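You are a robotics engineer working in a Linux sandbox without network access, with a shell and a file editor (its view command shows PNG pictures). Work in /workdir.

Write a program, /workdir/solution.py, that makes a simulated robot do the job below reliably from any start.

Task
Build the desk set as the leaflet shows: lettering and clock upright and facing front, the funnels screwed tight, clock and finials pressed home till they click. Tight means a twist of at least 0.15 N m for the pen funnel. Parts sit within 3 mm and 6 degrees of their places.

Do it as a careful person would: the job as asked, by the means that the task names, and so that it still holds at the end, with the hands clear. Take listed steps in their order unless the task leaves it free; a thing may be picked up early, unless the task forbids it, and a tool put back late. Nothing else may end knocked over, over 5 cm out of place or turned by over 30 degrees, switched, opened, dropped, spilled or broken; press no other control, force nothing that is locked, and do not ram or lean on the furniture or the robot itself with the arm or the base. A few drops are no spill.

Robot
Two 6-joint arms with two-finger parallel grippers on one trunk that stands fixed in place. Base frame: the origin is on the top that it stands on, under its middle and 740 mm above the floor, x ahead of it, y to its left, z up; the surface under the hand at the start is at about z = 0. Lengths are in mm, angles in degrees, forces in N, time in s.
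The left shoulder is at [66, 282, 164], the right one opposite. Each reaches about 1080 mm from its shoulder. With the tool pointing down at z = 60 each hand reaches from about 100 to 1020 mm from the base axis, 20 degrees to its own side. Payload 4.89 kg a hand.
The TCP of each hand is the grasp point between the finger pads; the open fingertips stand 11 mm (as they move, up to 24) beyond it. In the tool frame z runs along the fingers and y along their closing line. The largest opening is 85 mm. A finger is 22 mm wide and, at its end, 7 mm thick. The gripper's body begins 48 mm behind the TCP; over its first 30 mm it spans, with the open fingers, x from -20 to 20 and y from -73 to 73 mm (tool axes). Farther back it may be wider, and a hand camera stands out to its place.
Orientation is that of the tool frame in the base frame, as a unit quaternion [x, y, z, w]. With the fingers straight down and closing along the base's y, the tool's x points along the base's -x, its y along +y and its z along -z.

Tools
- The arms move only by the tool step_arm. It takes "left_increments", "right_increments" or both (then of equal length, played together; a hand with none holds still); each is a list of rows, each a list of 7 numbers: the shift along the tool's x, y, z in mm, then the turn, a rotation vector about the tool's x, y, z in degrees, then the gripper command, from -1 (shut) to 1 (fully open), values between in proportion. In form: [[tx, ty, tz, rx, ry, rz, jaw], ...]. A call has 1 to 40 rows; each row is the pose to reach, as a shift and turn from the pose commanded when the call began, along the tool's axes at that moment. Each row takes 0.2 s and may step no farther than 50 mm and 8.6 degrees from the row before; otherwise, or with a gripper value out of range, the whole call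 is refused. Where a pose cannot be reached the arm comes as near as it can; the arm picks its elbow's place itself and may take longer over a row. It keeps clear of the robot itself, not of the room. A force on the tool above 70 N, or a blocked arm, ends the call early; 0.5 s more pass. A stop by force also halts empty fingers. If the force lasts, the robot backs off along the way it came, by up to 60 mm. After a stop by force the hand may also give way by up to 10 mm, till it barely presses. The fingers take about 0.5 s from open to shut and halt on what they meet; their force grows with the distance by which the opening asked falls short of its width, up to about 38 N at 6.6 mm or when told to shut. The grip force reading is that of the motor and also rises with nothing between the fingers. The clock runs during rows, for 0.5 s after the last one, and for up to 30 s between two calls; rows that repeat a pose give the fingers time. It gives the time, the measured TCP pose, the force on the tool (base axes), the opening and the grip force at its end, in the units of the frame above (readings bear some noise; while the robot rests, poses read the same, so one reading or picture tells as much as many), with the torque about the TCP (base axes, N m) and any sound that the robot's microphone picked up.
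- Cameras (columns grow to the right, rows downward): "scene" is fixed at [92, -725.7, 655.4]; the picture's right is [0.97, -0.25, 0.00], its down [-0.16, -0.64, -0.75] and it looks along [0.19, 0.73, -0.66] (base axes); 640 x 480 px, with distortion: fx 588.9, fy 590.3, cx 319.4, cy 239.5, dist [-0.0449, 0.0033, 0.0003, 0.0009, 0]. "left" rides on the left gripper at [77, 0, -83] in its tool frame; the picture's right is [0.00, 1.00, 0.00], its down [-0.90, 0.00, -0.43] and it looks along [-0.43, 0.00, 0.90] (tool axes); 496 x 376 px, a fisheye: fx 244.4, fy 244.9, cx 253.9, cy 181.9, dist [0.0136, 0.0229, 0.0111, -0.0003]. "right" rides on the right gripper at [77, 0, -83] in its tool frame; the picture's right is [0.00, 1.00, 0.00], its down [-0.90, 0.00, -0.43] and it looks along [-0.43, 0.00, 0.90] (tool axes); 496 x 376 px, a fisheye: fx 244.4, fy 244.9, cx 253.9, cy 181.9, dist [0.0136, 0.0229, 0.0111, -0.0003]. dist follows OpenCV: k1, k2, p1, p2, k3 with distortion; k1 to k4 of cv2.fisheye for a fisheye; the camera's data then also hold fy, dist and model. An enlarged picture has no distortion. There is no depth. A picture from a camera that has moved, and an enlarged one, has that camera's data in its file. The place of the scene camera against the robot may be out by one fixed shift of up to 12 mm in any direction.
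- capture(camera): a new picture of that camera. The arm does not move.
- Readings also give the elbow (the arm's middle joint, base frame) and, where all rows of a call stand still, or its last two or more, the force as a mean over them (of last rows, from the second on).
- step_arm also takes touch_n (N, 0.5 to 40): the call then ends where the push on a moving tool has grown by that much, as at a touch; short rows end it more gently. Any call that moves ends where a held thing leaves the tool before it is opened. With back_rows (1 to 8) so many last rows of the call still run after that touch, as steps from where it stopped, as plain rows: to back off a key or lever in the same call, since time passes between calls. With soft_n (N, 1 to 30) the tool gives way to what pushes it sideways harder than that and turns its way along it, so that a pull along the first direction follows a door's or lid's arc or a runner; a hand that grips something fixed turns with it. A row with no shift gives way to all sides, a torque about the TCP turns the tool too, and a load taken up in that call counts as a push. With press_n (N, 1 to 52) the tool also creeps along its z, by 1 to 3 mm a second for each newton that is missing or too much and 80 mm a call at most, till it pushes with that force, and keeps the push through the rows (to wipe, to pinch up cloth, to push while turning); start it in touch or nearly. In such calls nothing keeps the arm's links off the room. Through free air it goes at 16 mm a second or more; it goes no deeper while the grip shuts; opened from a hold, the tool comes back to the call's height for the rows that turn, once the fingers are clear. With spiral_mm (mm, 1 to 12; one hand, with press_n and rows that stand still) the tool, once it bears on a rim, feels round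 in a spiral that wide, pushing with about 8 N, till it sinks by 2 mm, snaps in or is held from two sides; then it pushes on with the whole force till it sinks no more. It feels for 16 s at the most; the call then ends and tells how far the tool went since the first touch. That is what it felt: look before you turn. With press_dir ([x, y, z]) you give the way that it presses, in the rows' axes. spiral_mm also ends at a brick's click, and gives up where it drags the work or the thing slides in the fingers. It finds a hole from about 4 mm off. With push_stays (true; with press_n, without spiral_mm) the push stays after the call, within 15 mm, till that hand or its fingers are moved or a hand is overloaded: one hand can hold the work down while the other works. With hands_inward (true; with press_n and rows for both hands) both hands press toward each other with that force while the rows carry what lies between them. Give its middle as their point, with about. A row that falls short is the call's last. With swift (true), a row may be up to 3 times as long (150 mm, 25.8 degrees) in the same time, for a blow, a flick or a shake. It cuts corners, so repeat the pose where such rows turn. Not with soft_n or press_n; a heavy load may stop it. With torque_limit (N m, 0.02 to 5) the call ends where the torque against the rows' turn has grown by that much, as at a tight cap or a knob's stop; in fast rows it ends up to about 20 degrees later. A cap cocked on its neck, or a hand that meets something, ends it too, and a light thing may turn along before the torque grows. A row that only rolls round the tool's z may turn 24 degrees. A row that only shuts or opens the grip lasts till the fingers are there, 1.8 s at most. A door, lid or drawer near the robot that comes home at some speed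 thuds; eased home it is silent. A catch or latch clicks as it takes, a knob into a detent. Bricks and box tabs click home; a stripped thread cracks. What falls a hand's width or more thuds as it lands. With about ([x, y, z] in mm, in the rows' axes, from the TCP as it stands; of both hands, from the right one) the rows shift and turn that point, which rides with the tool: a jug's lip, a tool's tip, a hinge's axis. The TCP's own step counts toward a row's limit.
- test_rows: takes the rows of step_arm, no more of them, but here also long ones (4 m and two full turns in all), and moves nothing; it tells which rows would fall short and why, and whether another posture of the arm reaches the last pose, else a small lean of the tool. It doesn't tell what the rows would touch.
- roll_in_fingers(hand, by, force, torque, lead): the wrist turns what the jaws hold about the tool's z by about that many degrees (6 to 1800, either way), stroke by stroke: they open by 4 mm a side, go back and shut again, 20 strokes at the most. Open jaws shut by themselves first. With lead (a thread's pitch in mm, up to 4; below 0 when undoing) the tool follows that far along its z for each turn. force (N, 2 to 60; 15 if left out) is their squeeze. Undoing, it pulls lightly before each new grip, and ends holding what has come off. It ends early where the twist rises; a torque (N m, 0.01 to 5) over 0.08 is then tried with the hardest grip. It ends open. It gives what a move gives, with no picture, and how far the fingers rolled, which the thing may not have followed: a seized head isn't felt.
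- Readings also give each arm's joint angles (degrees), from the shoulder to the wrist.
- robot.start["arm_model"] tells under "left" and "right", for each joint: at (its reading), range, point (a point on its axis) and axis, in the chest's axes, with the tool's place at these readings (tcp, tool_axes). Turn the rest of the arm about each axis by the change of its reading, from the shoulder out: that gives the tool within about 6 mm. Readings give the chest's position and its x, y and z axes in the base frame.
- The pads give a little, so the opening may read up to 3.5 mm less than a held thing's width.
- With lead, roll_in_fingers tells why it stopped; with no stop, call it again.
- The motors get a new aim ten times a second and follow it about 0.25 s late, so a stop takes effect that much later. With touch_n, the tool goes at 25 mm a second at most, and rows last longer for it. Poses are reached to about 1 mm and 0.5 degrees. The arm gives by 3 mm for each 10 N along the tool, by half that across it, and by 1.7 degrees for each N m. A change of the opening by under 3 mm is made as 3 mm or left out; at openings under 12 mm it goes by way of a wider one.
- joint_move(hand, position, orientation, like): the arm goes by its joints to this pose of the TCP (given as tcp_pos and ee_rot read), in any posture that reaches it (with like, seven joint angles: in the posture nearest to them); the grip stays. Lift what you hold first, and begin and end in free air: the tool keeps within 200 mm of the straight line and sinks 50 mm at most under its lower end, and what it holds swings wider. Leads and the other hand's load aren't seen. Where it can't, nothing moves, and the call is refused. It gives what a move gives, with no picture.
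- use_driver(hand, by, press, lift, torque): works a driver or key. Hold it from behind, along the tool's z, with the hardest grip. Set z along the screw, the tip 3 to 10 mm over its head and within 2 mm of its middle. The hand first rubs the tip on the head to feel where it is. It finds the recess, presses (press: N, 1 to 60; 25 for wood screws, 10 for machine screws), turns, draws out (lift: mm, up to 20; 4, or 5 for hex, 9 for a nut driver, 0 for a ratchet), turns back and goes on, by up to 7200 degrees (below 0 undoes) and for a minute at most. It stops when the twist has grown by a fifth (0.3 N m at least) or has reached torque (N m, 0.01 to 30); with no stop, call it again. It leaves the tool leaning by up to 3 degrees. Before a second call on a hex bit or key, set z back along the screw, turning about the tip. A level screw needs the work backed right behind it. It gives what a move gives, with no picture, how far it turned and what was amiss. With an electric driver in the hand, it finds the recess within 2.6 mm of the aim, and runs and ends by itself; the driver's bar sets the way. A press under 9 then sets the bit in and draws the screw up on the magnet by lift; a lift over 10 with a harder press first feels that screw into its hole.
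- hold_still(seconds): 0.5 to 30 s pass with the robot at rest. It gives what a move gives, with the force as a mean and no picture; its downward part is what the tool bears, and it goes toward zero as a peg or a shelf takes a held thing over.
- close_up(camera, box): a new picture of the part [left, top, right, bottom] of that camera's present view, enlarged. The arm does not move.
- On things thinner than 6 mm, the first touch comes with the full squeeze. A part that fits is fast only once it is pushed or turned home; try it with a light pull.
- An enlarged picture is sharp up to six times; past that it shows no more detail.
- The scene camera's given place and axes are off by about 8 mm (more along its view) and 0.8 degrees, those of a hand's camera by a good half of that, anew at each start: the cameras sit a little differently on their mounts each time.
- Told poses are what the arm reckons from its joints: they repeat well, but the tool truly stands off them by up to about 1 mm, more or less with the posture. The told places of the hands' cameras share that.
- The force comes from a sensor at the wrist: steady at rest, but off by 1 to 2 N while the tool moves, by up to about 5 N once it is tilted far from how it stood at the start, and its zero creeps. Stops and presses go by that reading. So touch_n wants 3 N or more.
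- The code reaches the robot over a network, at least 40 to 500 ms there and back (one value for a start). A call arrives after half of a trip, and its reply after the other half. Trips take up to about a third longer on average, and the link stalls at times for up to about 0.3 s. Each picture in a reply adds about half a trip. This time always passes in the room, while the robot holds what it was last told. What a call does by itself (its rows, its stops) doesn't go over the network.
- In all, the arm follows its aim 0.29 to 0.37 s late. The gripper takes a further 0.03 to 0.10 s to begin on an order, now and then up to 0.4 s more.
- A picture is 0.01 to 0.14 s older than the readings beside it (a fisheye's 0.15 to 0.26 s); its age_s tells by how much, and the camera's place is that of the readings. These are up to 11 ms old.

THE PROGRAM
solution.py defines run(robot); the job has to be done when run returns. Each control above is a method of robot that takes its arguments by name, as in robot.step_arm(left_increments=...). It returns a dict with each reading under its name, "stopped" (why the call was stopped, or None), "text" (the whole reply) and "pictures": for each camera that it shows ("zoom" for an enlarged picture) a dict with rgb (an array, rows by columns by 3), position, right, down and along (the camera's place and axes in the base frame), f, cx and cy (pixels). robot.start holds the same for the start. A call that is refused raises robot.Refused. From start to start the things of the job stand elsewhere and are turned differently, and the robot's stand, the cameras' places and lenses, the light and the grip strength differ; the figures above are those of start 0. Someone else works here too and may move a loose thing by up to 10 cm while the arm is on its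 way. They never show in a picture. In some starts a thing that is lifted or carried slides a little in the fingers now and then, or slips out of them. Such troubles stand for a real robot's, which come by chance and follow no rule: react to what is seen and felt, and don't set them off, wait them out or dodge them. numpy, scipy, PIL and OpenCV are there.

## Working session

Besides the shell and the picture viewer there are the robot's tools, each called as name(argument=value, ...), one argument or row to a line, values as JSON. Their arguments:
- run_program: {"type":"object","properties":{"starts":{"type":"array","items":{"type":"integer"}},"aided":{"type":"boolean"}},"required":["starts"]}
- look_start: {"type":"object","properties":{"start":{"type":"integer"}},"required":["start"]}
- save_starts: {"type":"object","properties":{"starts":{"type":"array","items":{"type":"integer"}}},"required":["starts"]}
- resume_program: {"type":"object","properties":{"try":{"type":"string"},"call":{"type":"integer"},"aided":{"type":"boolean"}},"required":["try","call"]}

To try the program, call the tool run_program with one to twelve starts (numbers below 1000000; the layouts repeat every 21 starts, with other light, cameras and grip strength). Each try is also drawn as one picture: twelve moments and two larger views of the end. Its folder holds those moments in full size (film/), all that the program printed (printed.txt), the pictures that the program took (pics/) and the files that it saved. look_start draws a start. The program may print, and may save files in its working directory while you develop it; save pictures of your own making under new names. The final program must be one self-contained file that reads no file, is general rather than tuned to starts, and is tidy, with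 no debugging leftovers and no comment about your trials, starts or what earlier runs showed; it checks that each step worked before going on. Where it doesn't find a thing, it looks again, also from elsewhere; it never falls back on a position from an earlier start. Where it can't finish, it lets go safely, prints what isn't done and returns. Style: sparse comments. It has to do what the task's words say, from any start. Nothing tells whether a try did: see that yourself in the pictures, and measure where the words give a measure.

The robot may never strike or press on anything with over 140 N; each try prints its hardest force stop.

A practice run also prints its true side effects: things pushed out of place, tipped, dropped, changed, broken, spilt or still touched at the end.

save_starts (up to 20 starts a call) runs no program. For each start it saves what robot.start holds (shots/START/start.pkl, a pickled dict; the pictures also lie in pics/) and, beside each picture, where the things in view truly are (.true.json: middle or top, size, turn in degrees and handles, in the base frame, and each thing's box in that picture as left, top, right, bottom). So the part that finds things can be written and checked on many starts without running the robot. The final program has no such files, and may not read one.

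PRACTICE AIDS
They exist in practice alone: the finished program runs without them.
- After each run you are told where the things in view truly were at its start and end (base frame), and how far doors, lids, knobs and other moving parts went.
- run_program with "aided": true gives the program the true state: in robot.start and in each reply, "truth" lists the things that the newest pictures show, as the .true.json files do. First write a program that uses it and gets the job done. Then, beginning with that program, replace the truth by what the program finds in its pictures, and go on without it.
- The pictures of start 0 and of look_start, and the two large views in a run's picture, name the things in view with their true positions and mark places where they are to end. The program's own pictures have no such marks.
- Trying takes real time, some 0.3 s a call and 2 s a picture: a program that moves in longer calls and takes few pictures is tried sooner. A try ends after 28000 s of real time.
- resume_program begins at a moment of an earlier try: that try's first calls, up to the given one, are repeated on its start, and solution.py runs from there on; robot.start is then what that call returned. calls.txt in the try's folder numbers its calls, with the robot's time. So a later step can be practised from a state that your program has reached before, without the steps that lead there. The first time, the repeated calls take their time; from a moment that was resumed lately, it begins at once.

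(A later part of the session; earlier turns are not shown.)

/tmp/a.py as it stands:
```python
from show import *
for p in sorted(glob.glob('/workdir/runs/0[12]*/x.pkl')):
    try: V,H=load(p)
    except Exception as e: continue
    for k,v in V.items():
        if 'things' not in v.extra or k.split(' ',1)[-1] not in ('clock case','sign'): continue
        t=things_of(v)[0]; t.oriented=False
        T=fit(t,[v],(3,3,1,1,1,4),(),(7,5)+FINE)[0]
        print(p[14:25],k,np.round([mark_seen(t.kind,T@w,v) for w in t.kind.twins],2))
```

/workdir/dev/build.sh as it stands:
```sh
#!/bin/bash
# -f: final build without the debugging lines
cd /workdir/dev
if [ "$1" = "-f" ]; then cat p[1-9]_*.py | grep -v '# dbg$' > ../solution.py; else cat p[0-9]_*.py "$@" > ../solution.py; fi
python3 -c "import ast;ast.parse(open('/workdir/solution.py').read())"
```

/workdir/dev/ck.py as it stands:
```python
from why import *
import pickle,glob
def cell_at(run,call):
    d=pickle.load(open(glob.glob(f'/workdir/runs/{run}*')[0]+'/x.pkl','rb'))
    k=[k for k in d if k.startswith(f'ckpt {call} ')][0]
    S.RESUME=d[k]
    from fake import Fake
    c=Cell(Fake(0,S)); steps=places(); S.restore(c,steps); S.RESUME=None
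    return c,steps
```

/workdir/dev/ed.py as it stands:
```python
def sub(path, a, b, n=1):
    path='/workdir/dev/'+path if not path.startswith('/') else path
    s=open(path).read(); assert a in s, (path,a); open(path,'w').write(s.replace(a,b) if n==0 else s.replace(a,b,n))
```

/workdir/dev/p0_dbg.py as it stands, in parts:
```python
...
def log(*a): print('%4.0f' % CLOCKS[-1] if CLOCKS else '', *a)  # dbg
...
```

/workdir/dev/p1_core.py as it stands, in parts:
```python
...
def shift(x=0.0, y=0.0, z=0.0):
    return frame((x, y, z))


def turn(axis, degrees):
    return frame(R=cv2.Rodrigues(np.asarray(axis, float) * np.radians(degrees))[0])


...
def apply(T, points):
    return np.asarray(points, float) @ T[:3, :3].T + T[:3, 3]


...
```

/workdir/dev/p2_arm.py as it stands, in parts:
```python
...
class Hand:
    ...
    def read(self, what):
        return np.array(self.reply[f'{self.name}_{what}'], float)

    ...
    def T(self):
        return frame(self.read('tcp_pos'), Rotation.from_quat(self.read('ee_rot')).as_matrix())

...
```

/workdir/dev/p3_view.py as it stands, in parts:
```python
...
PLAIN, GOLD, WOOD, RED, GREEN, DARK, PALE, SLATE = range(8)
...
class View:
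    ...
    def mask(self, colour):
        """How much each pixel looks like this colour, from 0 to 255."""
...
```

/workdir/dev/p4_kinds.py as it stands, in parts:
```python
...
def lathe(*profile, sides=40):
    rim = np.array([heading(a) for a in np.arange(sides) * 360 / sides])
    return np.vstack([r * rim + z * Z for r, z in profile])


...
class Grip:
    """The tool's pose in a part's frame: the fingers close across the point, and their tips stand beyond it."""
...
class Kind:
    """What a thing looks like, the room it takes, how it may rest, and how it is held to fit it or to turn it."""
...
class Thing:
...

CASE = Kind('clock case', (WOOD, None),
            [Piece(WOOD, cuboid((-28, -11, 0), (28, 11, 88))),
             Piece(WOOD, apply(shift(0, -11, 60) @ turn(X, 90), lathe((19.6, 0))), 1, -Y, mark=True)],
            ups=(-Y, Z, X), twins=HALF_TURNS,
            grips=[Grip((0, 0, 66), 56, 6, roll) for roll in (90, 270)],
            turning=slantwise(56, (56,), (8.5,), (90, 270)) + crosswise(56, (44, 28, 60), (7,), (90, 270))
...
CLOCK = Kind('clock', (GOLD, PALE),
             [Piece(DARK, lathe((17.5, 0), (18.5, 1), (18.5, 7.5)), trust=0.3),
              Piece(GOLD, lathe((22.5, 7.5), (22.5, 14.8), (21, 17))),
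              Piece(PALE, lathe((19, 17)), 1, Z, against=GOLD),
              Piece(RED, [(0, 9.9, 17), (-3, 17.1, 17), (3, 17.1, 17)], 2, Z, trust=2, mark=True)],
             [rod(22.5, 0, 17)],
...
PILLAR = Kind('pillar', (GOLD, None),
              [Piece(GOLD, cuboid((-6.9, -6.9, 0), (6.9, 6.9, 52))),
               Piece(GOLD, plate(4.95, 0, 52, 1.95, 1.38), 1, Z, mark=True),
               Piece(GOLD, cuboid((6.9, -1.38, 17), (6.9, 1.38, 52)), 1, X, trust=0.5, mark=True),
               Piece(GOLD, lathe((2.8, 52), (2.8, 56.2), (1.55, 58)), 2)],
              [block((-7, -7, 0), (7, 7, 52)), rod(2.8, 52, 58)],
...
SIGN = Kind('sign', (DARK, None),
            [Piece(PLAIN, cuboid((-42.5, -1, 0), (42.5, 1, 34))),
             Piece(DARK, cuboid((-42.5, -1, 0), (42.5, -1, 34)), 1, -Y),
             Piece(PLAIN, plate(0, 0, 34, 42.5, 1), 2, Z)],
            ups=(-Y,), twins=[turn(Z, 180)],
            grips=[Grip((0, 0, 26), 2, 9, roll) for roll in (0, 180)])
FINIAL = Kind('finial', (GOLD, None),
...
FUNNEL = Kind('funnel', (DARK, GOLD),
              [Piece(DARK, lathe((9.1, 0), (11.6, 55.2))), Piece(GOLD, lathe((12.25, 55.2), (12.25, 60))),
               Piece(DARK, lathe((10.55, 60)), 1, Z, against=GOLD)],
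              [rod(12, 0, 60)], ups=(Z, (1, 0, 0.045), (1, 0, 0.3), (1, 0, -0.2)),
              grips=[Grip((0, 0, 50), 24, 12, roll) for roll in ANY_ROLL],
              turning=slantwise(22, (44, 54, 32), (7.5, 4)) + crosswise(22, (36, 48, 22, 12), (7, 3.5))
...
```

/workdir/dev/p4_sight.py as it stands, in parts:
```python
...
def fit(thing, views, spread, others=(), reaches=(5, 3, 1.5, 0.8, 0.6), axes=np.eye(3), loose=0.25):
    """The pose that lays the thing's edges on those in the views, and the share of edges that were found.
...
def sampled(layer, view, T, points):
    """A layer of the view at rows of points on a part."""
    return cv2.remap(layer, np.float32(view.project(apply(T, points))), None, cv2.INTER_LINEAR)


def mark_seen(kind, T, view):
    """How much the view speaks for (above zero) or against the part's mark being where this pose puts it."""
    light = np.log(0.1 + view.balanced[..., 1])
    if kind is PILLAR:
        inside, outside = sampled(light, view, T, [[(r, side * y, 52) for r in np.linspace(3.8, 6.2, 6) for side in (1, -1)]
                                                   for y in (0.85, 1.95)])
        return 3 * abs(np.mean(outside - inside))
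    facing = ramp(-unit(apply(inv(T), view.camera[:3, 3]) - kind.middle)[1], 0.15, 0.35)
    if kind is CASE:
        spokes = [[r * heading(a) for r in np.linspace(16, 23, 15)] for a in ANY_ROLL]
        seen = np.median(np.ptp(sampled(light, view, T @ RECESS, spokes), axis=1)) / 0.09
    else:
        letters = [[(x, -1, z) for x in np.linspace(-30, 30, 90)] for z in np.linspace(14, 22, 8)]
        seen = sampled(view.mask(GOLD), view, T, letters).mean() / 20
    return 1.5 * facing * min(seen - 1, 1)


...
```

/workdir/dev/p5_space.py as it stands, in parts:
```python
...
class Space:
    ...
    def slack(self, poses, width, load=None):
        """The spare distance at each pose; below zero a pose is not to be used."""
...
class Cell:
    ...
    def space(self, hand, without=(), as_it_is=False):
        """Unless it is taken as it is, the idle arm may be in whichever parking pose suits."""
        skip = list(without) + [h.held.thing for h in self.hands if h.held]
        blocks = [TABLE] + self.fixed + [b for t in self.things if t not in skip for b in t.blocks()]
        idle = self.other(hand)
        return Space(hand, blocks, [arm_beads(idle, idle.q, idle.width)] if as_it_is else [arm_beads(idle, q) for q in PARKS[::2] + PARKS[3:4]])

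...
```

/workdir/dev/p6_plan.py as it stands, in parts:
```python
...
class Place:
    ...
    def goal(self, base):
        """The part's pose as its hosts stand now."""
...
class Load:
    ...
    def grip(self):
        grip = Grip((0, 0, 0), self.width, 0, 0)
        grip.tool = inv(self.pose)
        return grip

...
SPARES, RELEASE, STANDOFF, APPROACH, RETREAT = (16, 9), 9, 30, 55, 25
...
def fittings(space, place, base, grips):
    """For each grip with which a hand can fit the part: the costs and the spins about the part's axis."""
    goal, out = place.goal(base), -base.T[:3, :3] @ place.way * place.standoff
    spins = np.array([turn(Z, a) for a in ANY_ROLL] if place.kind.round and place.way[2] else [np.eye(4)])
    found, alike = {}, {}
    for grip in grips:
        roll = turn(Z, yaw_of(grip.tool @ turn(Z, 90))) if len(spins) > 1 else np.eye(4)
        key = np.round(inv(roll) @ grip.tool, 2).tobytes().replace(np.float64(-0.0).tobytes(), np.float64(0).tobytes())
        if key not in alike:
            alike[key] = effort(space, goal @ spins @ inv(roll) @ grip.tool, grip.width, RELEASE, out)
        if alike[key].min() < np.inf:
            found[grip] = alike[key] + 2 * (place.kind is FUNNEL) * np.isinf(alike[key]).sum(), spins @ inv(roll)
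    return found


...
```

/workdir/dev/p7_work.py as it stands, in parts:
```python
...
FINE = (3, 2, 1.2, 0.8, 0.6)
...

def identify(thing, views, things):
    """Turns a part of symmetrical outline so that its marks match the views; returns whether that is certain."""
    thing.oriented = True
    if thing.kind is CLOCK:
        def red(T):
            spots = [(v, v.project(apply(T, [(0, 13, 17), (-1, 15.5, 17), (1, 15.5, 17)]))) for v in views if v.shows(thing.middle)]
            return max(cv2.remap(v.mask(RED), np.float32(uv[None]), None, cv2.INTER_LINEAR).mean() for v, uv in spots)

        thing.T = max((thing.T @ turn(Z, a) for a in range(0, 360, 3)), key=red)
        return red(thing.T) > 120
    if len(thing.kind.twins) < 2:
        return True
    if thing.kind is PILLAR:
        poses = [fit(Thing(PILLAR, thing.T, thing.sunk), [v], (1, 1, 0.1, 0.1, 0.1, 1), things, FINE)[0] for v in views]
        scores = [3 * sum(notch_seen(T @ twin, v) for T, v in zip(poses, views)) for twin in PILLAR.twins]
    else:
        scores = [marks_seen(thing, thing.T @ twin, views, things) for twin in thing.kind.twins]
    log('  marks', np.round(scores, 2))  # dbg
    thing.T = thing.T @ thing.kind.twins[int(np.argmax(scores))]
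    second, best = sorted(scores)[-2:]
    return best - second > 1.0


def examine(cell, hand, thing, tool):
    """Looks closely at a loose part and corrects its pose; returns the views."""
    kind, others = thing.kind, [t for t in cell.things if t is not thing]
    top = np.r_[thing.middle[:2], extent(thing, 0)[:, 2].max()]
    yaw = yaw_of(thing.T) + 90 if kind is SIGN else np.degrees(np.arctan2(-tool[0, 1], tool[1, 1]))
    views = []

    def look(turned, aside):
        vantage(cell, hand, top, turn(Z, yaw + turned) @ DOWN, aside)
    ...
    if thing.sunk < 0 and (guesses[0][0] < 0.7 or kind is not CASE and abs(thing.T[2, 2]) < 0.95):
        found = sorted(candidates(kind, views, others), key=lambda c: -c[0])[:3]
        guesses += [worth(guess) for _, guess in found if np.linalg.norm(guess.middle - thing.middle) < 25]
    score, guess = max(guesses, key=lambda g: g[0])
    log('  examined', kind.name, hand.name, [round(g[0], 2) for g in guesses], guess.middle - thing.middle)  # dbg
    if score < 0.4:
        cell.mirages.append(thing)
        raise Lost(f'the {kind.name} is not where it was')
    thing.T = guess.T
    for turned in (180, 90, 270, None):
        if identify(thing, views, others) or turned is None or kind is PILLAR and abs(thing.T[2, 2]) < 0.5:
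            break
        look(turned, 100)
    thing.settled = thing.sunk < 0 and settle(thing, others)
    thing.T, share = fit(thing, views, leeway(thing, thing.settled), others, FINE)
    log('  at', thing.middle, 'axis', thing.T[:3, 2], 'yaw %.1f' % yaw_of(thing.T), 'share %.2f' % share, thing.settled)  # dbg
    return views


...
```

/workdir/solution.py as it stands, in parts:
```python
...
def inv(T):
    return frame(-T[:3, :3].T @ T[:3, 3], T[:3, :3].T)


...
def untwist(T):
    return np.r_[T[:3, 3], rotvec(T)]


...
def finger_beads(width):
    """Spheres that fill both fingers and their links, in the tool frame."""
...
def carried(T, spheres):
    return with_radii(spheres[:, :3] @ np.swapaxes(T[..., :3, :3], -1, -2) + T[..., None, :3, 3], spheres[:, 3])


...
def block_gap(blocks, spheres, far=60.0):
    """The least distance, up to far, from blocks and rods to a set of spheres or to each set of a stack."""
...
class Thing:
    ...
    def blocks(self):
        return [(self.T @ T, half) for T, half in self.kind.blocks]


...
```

```bash
cd /workdir && python3 - <<'E'
import sys; sys.path.insert(0,'dev')
from ed import sub
sub('p4_kinds.py',"CASE = Kind('clock case'","RECESS = shift(0, -11, 60) @ turn(X, 90)\nCASE = Kind('clock case'")
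sub('p4_kinds.py',"apply(shift(0, -11, 60) @ turn(X, 90), lathe((19.6, 0)))","apply(RECESS, lathe((19.6, 0)))")
sub('p4_kinds.py',"Grip((0, 0, 26), 2, 9, roll)","Grip((0, 0, 28), 2, 6, roll)")
s=open('dev/p7_work.py').read()
a=s.index('def identify'); b=s.index('def examine(')
s=s[:a]+'''def identify(thing, views, things):
    """Turns a part of symmetrical outline so that its marks match the views; returns whether that is certain."""
    kind = thing.kind
    if kind is CLOCK:
        def red(T):
            return max(sampled(v.mask(RED), v, T, [[(0, 13, 17), (-1, 15.5, 17), (1, 15.5, 17)]]).mean() for v in views)

        thing.T = max((thing.T @ turn(Z, a) for a in range(0, 360, 3)), key=red)
        return red(thing.T) > 120
    if len(kind.twins) < 2:
        return True
    poses = [fit(Thing(kind, thing.T, thing.sunk), [v], (1, 1, 0.1, 0.1, 0.1, 1), things, FINE)[0] for v in views]
    scores = [sum(mark_seen(kind, T @ twin, v) for T, v in zip(poses, views)) for twin in kind.twins]
    scores[0] += 1.2 * thing.oriented
    log('  marks', np.round(scores, 2))  # dbg
    thing.T = thing.T @ kind.twins[int(np.argmax(scores))]
    second, best = sorted(scores)[-2:]
    return best - second > 1.0


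'''+s[b:]
open('dev/p7_work.py','w').write(s)
sub('p7_work.py','''    thing.T = guess.T
    for turned in (180, 90, 270, None):
        if identify(thing, views, others) or turned is None or kind is PILLAR and abs(thing.T[2, 2]) < 0.5:
            break
''','''    thing.T, thing.oriented = guess.T, thing.oriented and guess is guesses[0][1]
    for turned in (180, 90, 270, None):
        thing.oriented = identify(thing, views, others)
        if thing.oriented or turned is None or kind in (PILLAR, CASE) and abs(thing.T[2, 2]) < 0.5:
            break
''')
E
dev/build.sh; ./py /tmp/a.py; cat > /tmp/b.py <<'E'
from ck import *
c,steps=cell_at('026',219)
t=[t for t in c.things if t.kind is SIGN][0]; pl=steps[4]
for h in c.hands: print(c.space(h,[t]).slack(np.array([pl.goal(c.base)@g.tool for g in SIGN.grips]),11))
E
./py /tmp/b.py
```

```text
015_start3/ 000 clock case [ 1.5  -0.   -0.44  0.  ]
015_start3/ 001 clock case [ 1.5   0.   -0.23  0.  ]
015_start3/ 004 clock case [ 1.5  -0.   -0.44  0.  ]
015_start3/ 005 clock case [ 1.5  -0.   -0.25  0.  ]
015_start3/ 008 clock case [-0. -0. -0. -0.]
015_start3/ 009 clock case [ 1.5   0.   -0.61 -0.  ]
015_start3/ 035 sign [-0. -0.]
015_start3/ 036 sign [1.5 0. ]
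016_start3/ 000 clock case [ 1.5  -0.   -0.31  0.  ]
016_start3/ 001 clock case [ 1.5  -0.   -0.49  0.  ]
016_start3/ 004 clock case [ 1.5  -0.   -0.46  0.  ]
016_start3/ 005 clock case [ 1.5  -0.   -0.37  0.  ]
016_start3/ 008 clock case [-0. -0. -0. -0.]
016_start3/ 009 clock case [ 1.5   0.   -0.61 -0.  ]
021_start3/ 015 sign [-0. -0.]
021_start3/ 016 sign [1.5 0. ]
023_start3/ 012 sign [-0. -0.]
023_start3/ 013 sign [1.5 0. ]
024_start3/ 012 sign [-0. -0.]
024_start3/ 013 sign [1.5 0. ]
026_start0/ 000 clock case [ 1.5  -0.   -0.51  0.  ]
026_start0/ 001 clock case [ 1.5  -0.   -0.44  0.  ]
026_start0/ 004 clock case [-0. -0. -0. -0.]
026_start0/ 005 clock case [ 0.   -0.49 -0.   -0.49]
026_start0/ 006 clock case [ 1.5   0.    0.04 -0.  ]
026_start0/ 007 clock case [-0. -0. -0. -0.]
026_start0/ 008 clock case [-0. -0. -0. -0.]
026_start0/ 011 clock case [-0.4  0.   1.5 -0. ]
026_start0/ 012 clock case [-0.45  0.    1.5  -0.  ]
026_start0/ 015 clock case [-0. -0. -0. -0.]
026_start0/ 016 clock case [ 1.5   0.   -0.14 -0.  ]
026_start0/ 039 sign [-0. -0.]
026_start0/ 040 sign [1.5 0. ]
026_start0/ 041 sign [-0. -0.]
026_start0/ 042 sign [1.5 0. ]
026_start0/ 043 sign [-0. -0.]
026_start0/ 044 sign [1.5 0. ]
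026_start0/ 045 sign [-0.  -1.5]
026_start0/ 046 sign [-0. -0.]
026_start0/ 047 sign [1.5 0. ]
026_start0/ 048 sign [-0. -0.]
026_start0/ 049 sign [1.5 0. ]
026_start0/ 050 sign [-0.  -1.5]
026_start0/ 051 sign [-0. -0.]
026_start0/ 052 sign [1.5 0. ]
026_start0/ 053 sign [-0. -0.]
026_start0/ 054 sign [1.5 0. ]
026_start0/ 055 sign [-0. -0.]
026_start0/ 056 sign [1.5 0. ]
[0.57 0.57]
[0.57 0.57]
```

```bash
cd /workdir && cat > /tmp/b.py <<'E'
from ck import *
c,steps=cell_at('026',219)
t=[t for t in c.things if t.kind is SIGN][0]; pl=steps[4]
for z in (26,28,30):
  for dx in (0,8):
    g=Grip((dx,0,z),2,6,0); T=pl.goal(c.base)@g.tool
    print(z,dx,[(u.kind.name,round(float(block_gap(u.blocks(),carried(T,finger_beads(w)))),1)) for u in c.things if u.kind in (CLOCK,CASE) for w in (2,11,16)])
print(untwist(inv(c.base.T@steps[1].pose)@steps[1].thing.T), untwist(inv(c.base.T@pl.pose)@pl.goal(c.base)))
E
./py /tmp/b.py; sed -i 's|return 1.5 \* facing \* min(seen - 1, 1)|return 1.5 * facing * min(seen - 1, 1)|' dev/p4_sight.py; sed 's/min(seen - 1, 1)/seen*.09\/1.5/' solution.py > /tmp/solution.py; cp solution.py /tmp/keep.py; cp /tmp/solution.py solution.py; ./py /tmp/a.py | grep case; cp /tmp/keep.py solution.py
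```

```text
26 0 [('clock case', 9.2), ('clock case', 6.7), ('clock case', 4.6), ('clock', 4.1), ('clock', 0.6), ('clock', -1.9)]
26 8 [('clock case', 9.1), ('clock case', 6.5), ('clock case', 4.5), ('clock', 3.7), ('clock', 0.6), ('clock', -1.9)]
28 0 [('clock case', 10.5), ('clock case', 7.2), ('clock case', 5.2), ('clock', 5.4), ('clock', 1.0), ('clock', -1.3)]
28 8 [('clock case', 10.4), ('clock case', 7.0), ('clock case', 5.1), ('clock', 5.3), ('clock', 0.8), ('clock', -1.6)]
30 0 [('clock case', 11.4), ('clock case', 7.9), ('clock case', 6.1), ('clock', 5.9), ('clock', 1.8), ('clock', -0.3)]
30 8 [('clock case', 11.3), ('clock case', 7.8), ('clock case', 6.0), ('clock', 5.8), ('clock', 1.5), ('clock', -0.6)]
[ 1.73  0.65  0.96  0.02  0.16 -0.29] [ 0.36 -0.04 -0.61  0.    0.    0.32]
015_start3/ 000 clock case [0.62 0.   0.06 0.  ]
015_start3/ 001 clock case [0.62 0.   0.08 0.  ]
015_start3/ 004 clock case [0.66 0.   0.06 0.  ]
015_start3/ 005 clock case [0.91 0.   0.08 0.  ]
015_start3/ 008 clock case [0. 0. 0. 0.]
015_start3/ 009 clock case [0.5  0.   0.05 0.  ]
016_start3/ 000 clock case [0.69 0.   0.07 0.  ]
016_start3/ 001 clock case [0.99 0.   0.06 0.  ]
016_start3/ 004 clock case [0.67 0.   0.06 0.  ]
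016_start3/ 005 clock case [0.93 0.   0.07 0.  ]
016_start3/ 008 clock case [0. 0. 0. 0.]
016_start3/ 009 clock case [0.55 0.   0.05 0.  ]
026_start0/ 000 clock case [0.6  0.   0.06 0.  ]
026_start0/ 001 clock case [0.8  0.   0.06 0.  ]
026_start0/ 004 clock case [0. 0. 0. 0.]
026_start0/ 005 clock case [0.   0.06 0.   0.06]
026_start0/ 006 clock case [0.58 0.   0.09 0.  ]
026_start0/ 007 clock case [0. 0. 0. 0.]
026_start0/ 008 clock case [0. 0. 0. 0.]
026_start0/ 011 clock case [0.07 0.   0.72 0.  ]
026_start0/ 012 clock case [0.06 0.   0.84 0.  ]
026_start0/ 015 clock case [0. 0. 0. 0.]
026_start0/ 016 clock case [0.81 0.   0.08 0.  ]
```

```bash
cd /workdir && python3 - <<'E'
import sys; sys.path.insert(0,'dev')
from ed import sub
sub('p4_sight.py',"axis=1)) / 0.09","axis=1)) / 0.22")
sub('p4_kinds.py',"Grip((0, 0, 28), 2, 6, roll)","Grip((0, 0, 29), 2, 6, roll)")
sub('p6_plan.py',"grip.width, RELEASE, out)\n        if alike","grip.width, min(RELEASE, 2 * grip.width), out)\n        if alike")
E
dev/build.sh; ./py dev/tplan.py 0 1 2 2>&1 | cut -c1-250
```

```text
0 8s case:L45>R0 lock:L50 llar:R0 llar:R0 sign:L0 nial:L0 nial:L0 ette:R0 ette:L0 nnel:L55>L0[34 19 -3 0] nnel:L0[34 19 47 0] pen:L0 pen:L0
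1 10s case:R55>R0 lock:R50 llar:R0 llar:R0 sign:R0 nial:L0 nial:L90>R35>L0 ette:R0 ette:L0 nnel:R0[35 18 47 0] nnel:R45>R0[34 18 47 0] pen:L0 pen:L0
2 6s case:R45>L0 lock:L35 llar:R0 llar:L0 sign:L0 nial:L35>L0 nial:L0 ette:L0 ette:L0 nnel:R0[35 19 47 0] nnel:L0[35 18 41 0] pen:L0 pen:L0
```

run_program(
  starts=[0,1],
)

```text
start 0: the program ran to its end; ended at 1001 s after 450 calls; force stops 0; side effects: none; picture: runs/027_start0/film.png
truly, at the start (base frame, mm): marble base middle [215.0, 11.0, 20.0], turned 1.0 degrees; brass rosette middle [448.0, -266.0, 5.0], turned -15.0 degrees; desk pen middle [431.0, 262.0, 81.0], turned -81.0 degrees; slotted pillar middle [283.0, 240.0, 51.0], turned -81.0 degrees; brass rosette middle [289.0, -327.0, 5.0], turned 51.0 degrees; desk pen middle [441.0, 208.0, 81.0], turned -81.0 degrees; slotted pillar middle [291.0, 185.0, 51.0], turned -171.0 degrees; engraved sign middle [361.0, 224.0, 41.0], turned -81.0 degrees; clock case middle [413.0, -100.0, 11.0], turned 152.0 degrees; pen funnel middle [252.0, -132.0, 23.0], turned 67.0 degrees; ball finial middle [143.0, -198.0, 25.0], turned -65.0 degrees; pen funnel middle [293.0, -189.0, 42.0], turned -65.0 degrees; ball finial middle [167.0, -248.0, 25.0], turned -65.0 degrees; clock insert middle [382.0, 77.0, 9.0], turned 121.0 degrees; desk set leaflet middle [599.0, -136.0, 133.0], turned -90.0 degrees; desk set rack middle [361.0, 224.0, 18.0], turned -81.0 degrees
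truly, at the end (base frame, mm): marble base middle [215.0, 11.0, 20.0], turned 0.0 degrees; brass rosette middle [127.0, 30.0, 27.0], turned 48.0 degrees; desk pen middle [303.0, 30.0, 122.0], turned -121.0 degrees; slotted pillar middle [261.0, -22.0, 39.0], turned -180.0 degrees; brass rosette middle [303.0, 29.0, 27.0], turned 69.0 degrees; desk pen middle [126.0, 29.0, 122.0], turned -134.0 degrees; slotted pillar middle [169.0, -23.0, 39.0], turned 0.0 degrees; engraved sign middle [215.0, -23.0, 43.0], turned 0.0 degrees; clock case middle [215.0, 38.0, 56.0], turned 0.0 degrees; pen funnel middle [303.0, 30.0, 61.0], turned -138.0 degrees; ball finial middle [169.0, -23.0, 75.0], turned -55.0 degrees; pen funnel middle [127.0, 29.0, 61.0], turned -101.0 degrees; ball finial middle [261.0, -22.0, 75.0], turned -47.0 degrees; clock insert middle [215.0, 26.0, 72.0], turned 0.0 degrees; pen barrel middle [279.0, -469.0, 49.0], turned -90.0 degrees; pen barrel middle [319.0, -469.0, 49.0], turned -90.0 degrees
2 -0.08 -0.04  0.25  0.33] share 0.95
 959   feel None left 0.32 off [-0.92 -0.72 -0.32 -0.26  0.13 -0.52] F [-1.2  0.4  2. ] 
 960   width 8.7 38.0 F [-0.6  0.3  2.7]
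 964 ckpt 425 held pen
 966   base [ 0.4   0.72 -0.11  0.    0.    0.04] share 0.86
 966   host [-0.19  0.01 -0.07 -0.02  0.4  -0.06] share 1.00
 968   load [ 0.17  0.43  0.66 -0.79  0.87  0.02] share 0.90 8.7
 968   base [-0.1  -0.14 -0.12  0.    0.   -0.01] share 1.00
 968   host [-0.56  0.16 -0.07  0.22  1.02  0.03] share 0.85
 970   above [ 0.13 -0.13 -0.38 -0.1  -0.16 -0.  ]
 971   above [ 0.02 -0.19  0.72 -0.1  -0.16 -0.  ]
 976   slid None False short 8.58 [ 0.73  0.09 -8.59 -0.03 -0.51  0.  ] F [-0.1  0.2  0.9] 
 978   slid None False short 0.88 [ 0.36 -0.41 -0.88 -0.4  -0.7  -0.34] F [-0.1 -0.1  9.2] 
 982   verify pen [-0.37  0.38 -0.26  0.19  0.62  0.17] share 0.74
 987   base [-0.01  2.61 -0.11 -0.   -0.    0.01] share 0.76
 987   verify clock case [ 0.13 -0.1  -0.85  1.28  0.21 -0.14] share 0.70
 987   verify clock [ 0.04 -0.37  0.3  -1.7  -0.2   0.17] share 0.38
 989   base [ 0.08 -2.33  0.14 -0.01  0.   -0.11] share 0.55
 989   verify clock [-0.04  2.63 -0.69 -1.38 -0.14  0.73] share 0.64
 989   verify pillar [ 0.19  0.15 -0.04 -0.45  0.57  0.08] share 0.08
 991   base [-0.03  0.28 -0.04 -0.01 -0.    0.11] share 0.61
 991   verify pillar [ 0.32 -0.05  0.21  0.03 -0.35  0.57] share 0.50
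 991   verify pillar [-0.35  0.31  0.02  0.13  0.14  0.06] share 0.17
 993   base [-0.13  0.2  -0.09 -0.    0.01 -0.03] share 0.65
 993   verify pillar [-0.21  0.08 -0.2  -0.34 -0.06  0.41] share 0.59
 993   verify sign [-0.17  0.27  1.25  3.43  0.53  0.37] share 0.84
 993   verify finial [ 0.01 -0.35 -0.99  0.32 -0.41 -0.08] share 0.92
 993   verify finial [-0.15  0.35 -0.38 -0.35 -0.12 -0.31] share 0.83
 993   verify rosette [ 0.1   0.01 -0.4  -0.14  0.18 -0.12] share 0.33
 995   base [ 0.09 -1.    0.18 -0.01 -0.   -0.05] share 0.81
 995   verify rosette [-0.07  0.2   0.93  0.1   0.09  0.11] share 1.00
 995   verify rosette [ 0.24 -0.12  0.14  0.09  0.15 -0.08] share 0.25
 997   base [-0.19  0.56 -0.   -0.01  0.01  0.01] share 0.77
 997   verify rosette [ 0.4  -0.07  0.06 -0.02  0.06 -0.75] share 1.00
 997   verify funnel [-0.11  0.19 -0.33 -0.88 -0.73  0.49] share 0.70
 997   verify funnel [ 0.34  0.   -0.52 -1.15  0.92  0.15] share 0.74
 997   verify pen [-0.05 -0.7  -1.62 -0.89 -0.44 -0.02] share 0.92
 997   verify pen [-0.07 -0.12 -0.49  0.32 -0.09 -0.01] share 0.92
The desk set is built.

start 1: the program ran to its end; ended at 1129 s after 491 calls; force stops 0; side effects: none; picture: runs/027_start1/film.png
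truly, at the start (base frame, mm): marble base middle [275.0, -20.0, 20.0], turned -90.0 degrees; brass rosette middle [448.0, -300.0, 5.0], turned 87.0 degrees; desk pen middle [366.0, 233.0, 81.0], turned -100.0 degrees; slotted pillar middle [218.0, 260.0, 51.0], turned -100.0 degrees; brass rosette middle [361.0, -372.0, 5.0], turned -64.0 degrees; desk pen middle [358.0, 179.0, 81.0], turned -100.0 degrees; slotted pillar middle [209.0, 205.0, 51.0], turned 170.0 degrees; engraved sign middle [287.0, 220.0, 41.0], turned -100.0 degrees; clock case middle [424.0, -19.0, 11.0], turned -155.0 degrees; pen funnel middle [361.0, -192.0, 42.0], turned -83.0 degrees; ball finial middle [222.0, -208.0, 25.0], turned -83.0 degrees; pen funnel middle [358.0, -261.0, 23.0], turned -3.0 degrees; ball finial middle [209.0, -261.0, 19.0], turned -100.0 degrees; clock insert middle [115.0, 2.0, 9.0], turned -124.0 degrees; desk set leaflet middle [589.0, -64.0, 133.0], turned -89.0 degrees; pen barrel middle [399.0, -469.0, 49.0], turned -90.0 degrees
truly, at the end (base frame, mm): marble base middle [274.0, -20.0, 20.0], turned -90.0 degrees; brass rosette middle [292.0, 68.0, 27.0], turned 147.0 degrees; desk pen middle [292.0, -108.0, 122.0], turned -134.0 degrees; slotted pillar middle [240.0, -66.0, 39.0], turned 91.0 degrees; brass rosette middle [292.0, -108.0, 27.0], turned -18.0 degrees; desk pen middle [292.0, 67.0, 122.0], turned -121.0 degrees; slotted pillar middle [240.0, 26.0, 39.0], turned -89.0 degrees; engraved sign middle [240.0, -20.0, 43.0], turned -90.0 degrees; clock case middle [300.0, -20.0, 56.0], turned -90.0 degrees; pen funnel middle [292.0, 68.0, 61.0], turned -77.0 degrees; ball finial middle [240.0, 26.0, 75.0], turned -62.0 degrees; pen funnel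 middle [292.0, -108.0, 61.0], turned 102.0 degrees; ball finial middle [240.0, -66.0, 75.0], turned -86.0 degrees; clock insert middle [289.0, -20.0, 72.0], turned -90.0 degrees; pen barrel middle [279.0, -469.0, 49.0], turned -90.0 degrees; pen barrel middle [319.0, -469.0, 49.0], turned -90.0 degrees
7] share 0.92
1065 ckpt 456 pen
1072   examined pen left [0.74] [ 0.25 -0.   -0.44]
1072   at [365.8  233.62  80.06] axis [-0.   -0.03  1.  ] yaw -99.9 share 0.74 False
1072 pen left cost 5 tilt 0 to place
1075   pre-grasp [-0.11 -0.06 -0.25  0.    0.04  0.15] share 0.92
1080   feel None left 0.78 off [ 0.02  0.   -0.78 -0.03 -0.1   0.37] F [-1.2 -0.6  1.1] 
1081   width 8.8 37.7 F [-0.5 -0.6  1.2]
1085 ckpt 467 held pen
1088   base [-1.58 -0.67 -0.17  0.    0.   -0.01] share 0.95
1088   host [ 0.02  0.05 -0.09  0.06 -0.04 -0.  ] share 1.00
1090   load [ 0.21  0.83 -0.33 -0.23  0.82  0.01] share 0.88 8.8
1090   base [ 0.21 -0.33 -0.21 -0.    0.    0.02] share 0.88
1090   host [ 0.13  0.19 -0.04  0.36 -0.15 -0.1 ] share 0.89
1092   above [ 0.26 -0.81 -0.51 -0.31  0.24  0.25]
1093   above [ 0.22  0.55  0.18  0.21 -0.18  0.25]
1098   slid None False short 0.81 [ 1.04  1.36 -0.84 -0.12 -0.94 -0.22] F [ 0.5 -0.4  9.3] 
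1102   verify pen [ 0.43 -0.32  1.11 -1.08 -0.03  0.16] share 0.85
1116   base [ 1.57  1.84  0.02 -0.   -0.   -0.16] share 0.71
1116   verify clock case [-0.11 -0.11 -0.75  1.36 -0.13 -0.05] share 0.81
1116   verify clock [-0.05 -0.49  0.26 -1.62  0.11 -0.13] share 0.44
1116   verify pillar [-0.36 -0.55 -0.26  1.6  -1.06  0.35] share 0.08
1118   base [-0.79 -1.28  0.21  0.   -0.   -0.07] share 0.60
1118   verify pillar [ 0.27  0.   -0.14 -0.19  0.01  0.45] share 0.50
1118   verify pillar [ 0.  0. -0.  0.  0.  0.] share 0.00
1120   base [ 0.46 -0.38  0.13 -0.    0.01 -0.06] share 0.61
1120   verify pillar [-0.17  0.03 -0.01  0.07  0.07  0.31] share 0.48
1120   verify sign [-0.09 -0.25 -0.41  0.71  0.29 -1.06] share 0.62
1120   verify finial [-0.43 -0.99 -1.26 -0.5   0.71 -0.02] share 0.75
1120   verify finial [-0.16  0.79 -1.15 -0.73 -0.18  0.07] share 0.83
1120   verify rosette [-0.2  -0.15 -0.21 -0.02  0.03  0.06] share 0.33
1123   base [-0.08 -0.65  0.26 -0.    0.   -0.  ] share 0.72
1123   verify rosette [-0.48  0.04  0.44 -0.12 -0.21  0.14] share 1.00
1123   verify rosette [ 0.39 -0.32  0.03  0.2   0.24  0.05] share 0.33
1125   base [-0.32 -0.25  0.17 -0.01 -0.    0.07] share 0.93
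1125   verify rosette [ 0.12 -0.16 -0.24  0.02 -0.04 -0.09] share 1.00
1125   verify funnel [ 0.36  0.28 -0.64 -1.24 -0.81  0.14] share 0.64
1125   verify funnel [ 0.53 -0.04  0.27 -0.73  0.66  0.19] share 0.76
1125   verify pen [ 0.06 -0.06 -0.1   0.53  1.68  0.04] share 0.85
1125   verify pen [ 0.31 -0.6  -0.78 -0.34 -0.2  -0.11] share 0.92
The desk set is built.
```

```bash
cd /workdir
cat > dev/brief.sh <<'E'
#!/bin/bash
grep -E "Trying|Not done|is built|Traceback|Error| cost |roll |not taken|missing \['|could not|heard|dip " /workdir/runs/$1*/printed.txt -h | cut -c1-${2:-150} | uniq
E
chmod +x dev/brief.sh; dev/brief.sh 027_start0; echo; dev/brief.sh 027_start1
```

```text
 114 clock case left cost 57 tilt 45 to [ 416. -108.    0.]
 150 clock case right cost 4 tilt 0 to place
 187 clock right cost 27 tilt 42 to place
 238     reply heard snap
 260 pillar right cost 7 tilt 0 to place
 298 pillar right cost 7 tilt 0 to place
 333 sign left cost 5 tilt 0 to place
 363   dip None [-41.07  -0.66  -4.06] [-0.4  0.1  0.1] [ 0.01 -0.07  0.02]
 369   dip None [42.02  0.13 -3.25] [-0.2 -0.5  0.7] [ 0.07 -0.05  0.02]
 385 finial left cost 5 tilt 0 to place
 407     reply heard snap
 416 finial left cost 6 tilt 0 to place
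 443     reply heard snap
 458 rosette right cost 11 tilt 0 to place
 501 rosette left cost 8 tilt 0 to place
 540 funnel left cost 22 tilt 0 to place
 624   roll None [   0.14    1.33   -0.45    0.61    0.52 -120.67] 34.8
 659   roll the twist at the wrist rose to the torque asked for [ -0.41   2.05   0.25   0.59  -0.15 145.47] 34.8
Trying again: no funnel is to be seen.
 703 funnel left cost 58 tilt 45 to [ 390. -108.    0.]
 744 funnel right cost 6 tilt 0 to place
 836   roll None [-1.44  0.74 -2.34  1.11  0.48 10.67] 34.8
 892   roll the twist at the wrist rose to the torque asked for [  -1.11    0.72    0.06   -0.3     0.99 -148.03] 34.8
 906 pen left cost 5 tilt 0 to place
 946 pen left cost 4 tilt 0 to place
The desk set is built.

 118 clock case right cost 57 tilt 55 to [416. -30.   0.]
Trying again: the clock case slipped.
 191 clock case left cost 57 tilt 55 to [416.  -4.   0.]
 234 clock case left cost 4 tilt 0 to place
Trying again: the clock case does not go in.
 304 clock right cost 10 tilt 50 to place
 354     reply heard snap
 375 pillar right cost 6 tilt 0 to place
 412 pillar right cost 7 tilt 0 to place
 447 sign right cost 6 tilt 0 to place
 477   dip None [41.35  0.22 -4.28] [-0.6  0.1  0.7] [-0.03 -0.07  0.  ]
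 484   dip None [-42.55   0.22  -3.54] [-0.1  0.2  0.1] [-0.01 -0.02  0.01]
 511 finial left cost 6 tilt 0 to place
 534     reply heard snap
 564 finial left cost 57 tilt 45 to [ 130. -108.    0.]
 600 finial left cost 4 tilt 0 to place
 622     reply heard snap
 640 rosette right cost 6 tilt 0 to place
 673 rosette right cost 10 tilt 0 to place
 715 funnel right cost 7 tilt 0 to place
 800   roll None [  0.42   0.28  -2.01   0.17   0.38 159.74] 35.2
 843   roll the twist at the wrist rose to the torque asked for [ 0.36 -0.03 -1.21  0.04  0.81 31.08] 35.6
 859 funnel left cost 62 tilt 55 to [ 416. -342.    0.]
 899 funnel right cost 6 tilt 0 to place
 985   roll None [   1.3     0.71   -1.16   -0.22    0.12 -120.24] 35.2
1020   roll the twist at the wrist rose to the torque asked for [  1.15   0.96   0.34  -0.53   0.15 149.72] 36.0
1032 pen left cost 3 tilt 0 to place
1072 pen left cost 5 tilt 0 to place
The desk set is built.
```

View /workdir/runs/027_start1/film.png

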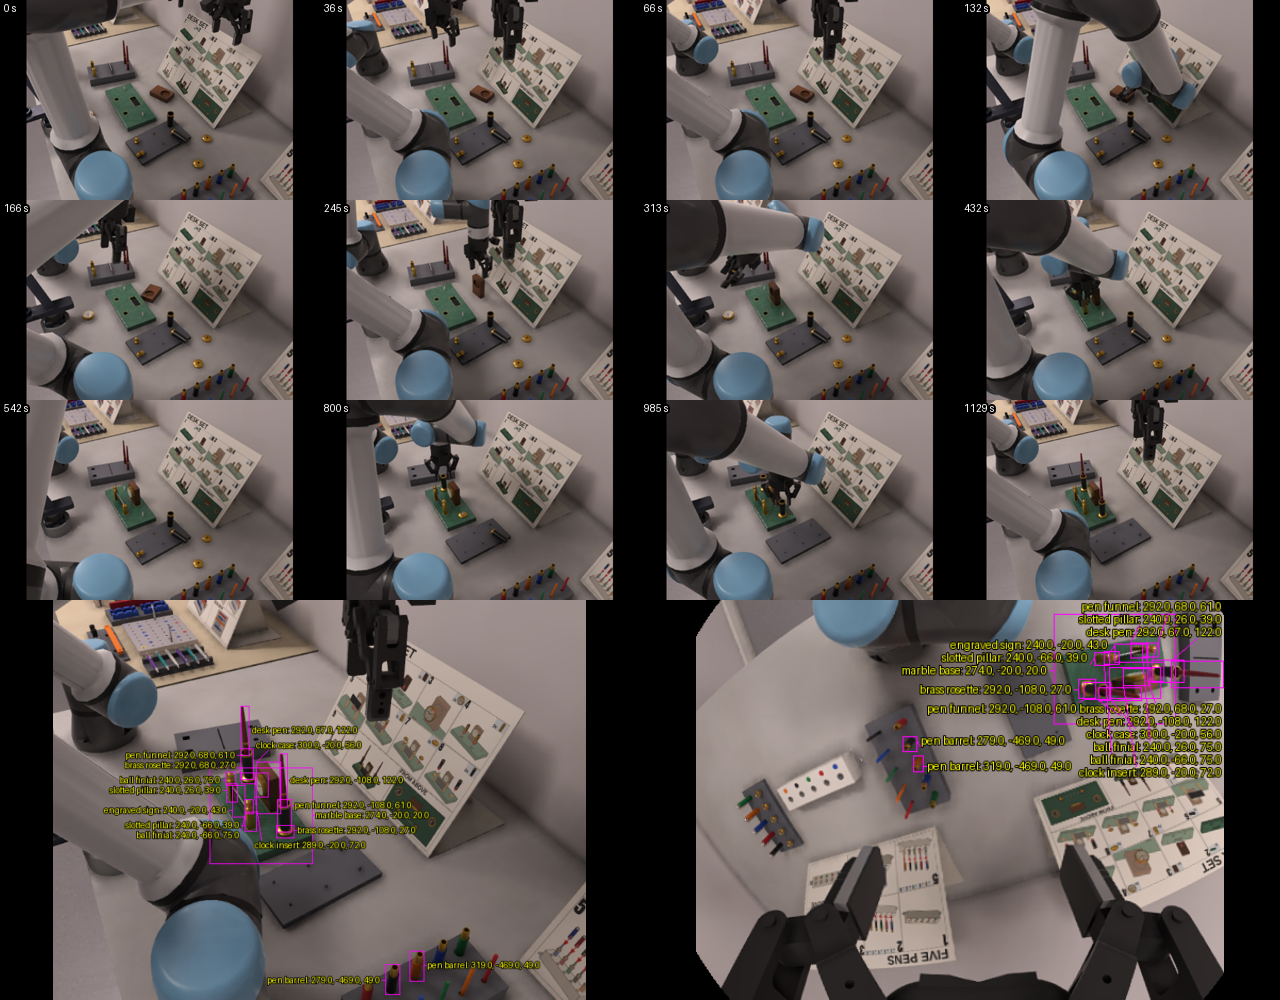

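```bash
cd /workdir && grep -n "found" runs/027_start0/printed.txt | cut -c1-700; sed -n 3,62p runs/027_start1/printed.txt | cut -c1-170
```

```text
3:  89 found [('base', 215, 12, 20), ('rack', 361, 225, 18), ('sign', 361, 225, 41), ('pillar', 283, 240, 51), ('pillar', 292, 185, 51), ('pen', 431, 261, 81), ('pen', 441, 209, 81), ('board', 218, -192, 6), ("neighbour's work", 304, -476, 18), ('leaflet', 525, -261, 42), ('clock case', 414, -100, 10), ('rosette', 288, -327, 4), ('rosette', 449, -265, 4), ('finial', 167, -249, 24), ('finial', 143, -197, 24), ('clock', 382, 78, 9), ('funnel', 293, -188, 42)] missing []
222: 683 found [('base', 214, 12, 20), ('rack', 362, 225, 18), ('pen', 432, 261, 81), ('pen', 442, 207, 81), ('board', 218, -192, 6), ("neighbour's work", 316, -476, 18), ('leaflet', 525, -261, 42), ('funnel', 255, -133, 23)] missing []
  93 found [('base', 274, -20, 20), ('rack', 287, 221, 18), ('sign', 287, 221, 41), ('pillar', 218, 261, 51), ('pillar', 209, 206, 51), ('pen', 365, 233, 81), ('pen', 358
  93 ckpt 58 clock case
 118   examined clock case right [1.0] [-1.19  1.11  0.86]
 118   marks [-2.42  0.    3.    0.  ]
 118   at [422.53 -18.46  10.36] axis [ 0.42 -0.91 -0.  ] yaw -155.2 share 0.93 True
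 118 clock case right cost 57 tilt 55 to [416. -30.   0.]
 127   pre-grasp [ 0.2  -0.49 -0.53  0.03 -0.01 -0.07] share 0.94
 132   feel None left -0.69 off [ 0.22 -0.62  0.69 -0.16 -0.21 -0.01] F [-1.2  0.6  2.3] 
 133   width 56.0 37.6 F [-0.6  0.6  4.8]
 136 ckpt 70 held clock case
Trying again: the clock case slipped.
 166 found [('base', 274, -20, 20), ('rack', 287, 222, 18), ('sign', 287, 222, 41), ('pillar', 218, 261, 51), ('pillar', 209, 206, 51), ('pen', 366, 234, 81), ('pen', 358
 166 ckpt 98 clock case
 191   examined clock case left [0.95] [ 0.3  -0.08 -0.03]
 191   marks [ 3.  0. -2.  0.]
 191   at [386.76   7.22   9.77] axis [-0.81 -0.58  0.  ] yaw 125.6 share 0.92 True
 191 clock case left cost 57 tilt 55 to [416.  -4.   0.]
 194   pre-grasp [ 0.01 -0.12 -0.18  0.01  0.01  0.01] share 0.92
 199   feel None left 0.03 off [-0.32 -0.54 -0.04 -0.1  -0.36 -0.13] F [1.3 1.2 1.9] 
 200   width 56.0 37.7 F [1.4 1.4 2.7]
 203 ckpt 109 held clock case
 216   load [0.84 0.41 2.77 0.39 2.32 0.17] share 0.90 56.0
 220   feel None left -0.70 off [-0.52 -0.33  0.49 -0.47 -0.26  0.04] F [2.7 2.5 1.9] 
 223 ckpt 117 clock case
 234   examined clock case left [1.0] [-1.07  1.48 -1.56]
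 234   marks [ 2.69  0.   -1.01  0.  ]
 234   at [414.69  -2.43  43.04] axis [-0. -0.  1.] yaw -80.7 share 0.97 True
 234 clock case left cost 4 tilt 0 to place
 245   pre-grasp [ 0.34 -0.49  0.04 -0.09 -0.01 -0.  ] share 0.99
 249   feel None left 0.09 off [-0.25  0.4  -0.1   0.02  0.42 -0.06] F [-0.5  0.2  1.1] 
 251   width 56.0 37.6 F [-0.5  0.4  4.2]
 254 ckpt 129 held clock case
 256   base [-0.95  0.84 -0.35 -0.    0.    0.09] share 1.00
 258   load [-0.54  0.71  0.9   0.08  0.24 -0.13] share 0.86 56.0
 258   base [ 0.15 -0.15 -0.11 -0.   -0.   -0.  ] share 0.94
 260   above [-0.58  0.32 -0.05  0.2   0.05  0.28]
 261   above [ 0.72  0.02  0.05 -0.37 -0.18 -0.29]
 264   slid None False short 8.45 [ 0.64  1.13 -8.45  0.66 -0.06 -0.29] F [-1.7 -1.1  9.6] 
 266   slid None False short 8.25 [ 0.34  1.53 -8.25  1.12 -0.06 -0.29] F [-1.2  0.   9.3] 
Trying again: the clock case does not go in.
 270 ckpt 139 clock case
 270 ckpt 139 held clock case
 271   base [-0.06  0.28  0.13 -0.    0.   -0.  ] share 1.00
 273   load [-0.24  0.11  0.31  0.   -0.   -0.01] share 0.89 56.0
 273   base [ 0.12 -0.21  0.1  -0.   -0.    0.  ] share 0.95
 275   above [-0.19  0.17  0.08 -0.14 -0.29  0.16]
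 277   above [-0.09  0.07  0.48 -0.49  0.16 -0.41]
 279   slid None False short -1.08 [-0.59  0.47  1.08 -0.49  0.39 -0.18] F [-0.1  0.6  0.6] 
 282   verify clock case [-0.25 -0.31 -1.28 -0.24 -0.06  0.25] share 0.92
 282 ckpt 149 clock
 304   examined clock right [1.0] [-1.34 -1.43  0.59]
 304   at [114.78   1.72   9.09] axis [-0. -0.  1.] yaw -124.5 share 0.99 True
 304 clock right cost 10 tilt 50 to place
 315   pre-grasp [ 0.13 -0.83  0.38  0.07  0.    0.02] share 1.00
 319   feel None left 0.44 off [-0.06 -0.18 -0.44  0.06 -0.01 -0.31] F [-0.5  2.4  2.6] 
 321   width 44.8 38.1 F [-0.3  2.4  2.9]
 323 ckpt 163 held clock
 328   base [ 0.85 -0.05 -0.11 -0.01  0.   -0.22] share 0.59
 328   host [-0.15  0.27 -0.11  0.07 -0.1   0.05] share 0.80
 330   load [-0.58  0.4  -0.63 -0.01 -0.61  0.24] share 0.90 44.8
```

```bash
cd /workdir && cat > /tmp/a.py <<'E'
from ck import *
c,steps=cell_at('027_start0',58)
for t in c.things:
    if t.kind is FUNNEL: print(t.middle, t.T[:3,2], apply(inv(c.base.T),t.middle))
E
./py /tmp/a.py; ls runs/027_start0/pics | head -8; ls runs/027_start0/pics | wc -l; cat runs/027_start0/pics/$(ls runs/027_start0/pics | grep json | sed -n 5p) | head -c 700; cat dev/tfind.py; du -sh runs; df -h /workdir | tail -1
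```

```text
[ 293.24 -188.     42.33] [ 0.01 -0.01  1.  ] [  75.38 -200.83   41.52]
[215.25  36.12  24.67] [-1.    0.02 -0.1 ] [ 0.98 24.54 24.32]
000_left.json
000_left.png
000_right.json
000_right.png
000_scene.json
000_scene.png
006_zoom.json
006_zoom.png
296
{"position": [363.7, 260.6, 422.1], "right": [-0.002, 1.0, -0.0008], "down": [0.9031, 0.0021, 0.4295], "along": [0.4295, 0.0002, -0.9031], "f": 487.1, "cx": 250.3, "cy": 419.4, "age_s": 0.201}from dims import *
NAMES={'marble base':BASE,'desk set leaflet':LEAFLET,'engraved sign':SIGN,'trim board':BOARD,'desk set rack':RACK,'brass rosette':ROSETTE,'desk pen':PEN,'slotted pillar':PILLAR,'clock case':CASE,'pen funnel':FUNNEL,'ball finial':FINIAL,'clock insert':CLOCK}
def compare(things,tr):
    o=[]
    for t in things:
        c=[x for x in tr if NAMES.get(x['name']) is t.kind]
        if t.kind.fixture: continue
        if not c: o.append(f'{t.kind.name} {t.middle.round()} ?'); continue
        x=min(c,key=lambda x:np.linalg.norm(x['centre']-t.middle)); d=np.linalg.norm(x['centre']-t.middle)
        tilt=angle_between(t.T[:3,2],Z)
        o.append(f'{t.kind.name} {d:.1f}'+(f' t{tilt:.0f}/{x["tilt"]}' if t.kind is not CASE and abs(tilt-x['tilt'])>4 else '')+(' !!!%s'%t.middle.round() if d>5 else ''))
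    return '; '.join(o)
if __name__=='__main__':
  for s in map(int,sys.argv[1:]) if sys.argv[1:] else RUNS:
    V,H=loadcal(s); views=[v for k,v in V.items() if k[0]=='s']
    t0=time.time(); base=find_base(views); things=[base,find_leaflet(views,base)]+find_stands(views); t1=time.time()
    parts=find_parts([CASE,CLOCK]+[FINIAL,ROSETTE,FUNNEL]*2,views,things); t2=time.time()
    print(s,'%.1f %.1f'%(t1-t0,t2-t1),len(parts),[(t.kind.name[:5],*t.T[:2,3].round().astype(int).tolist()) for t in things if t.kind in(BOARD,RACK,NEXT_DOOR)],'\n   ',compare(things+parts,truth(s)))
1.2G	runs
/dev/vda        252G  2.6G   79G   4% /
```

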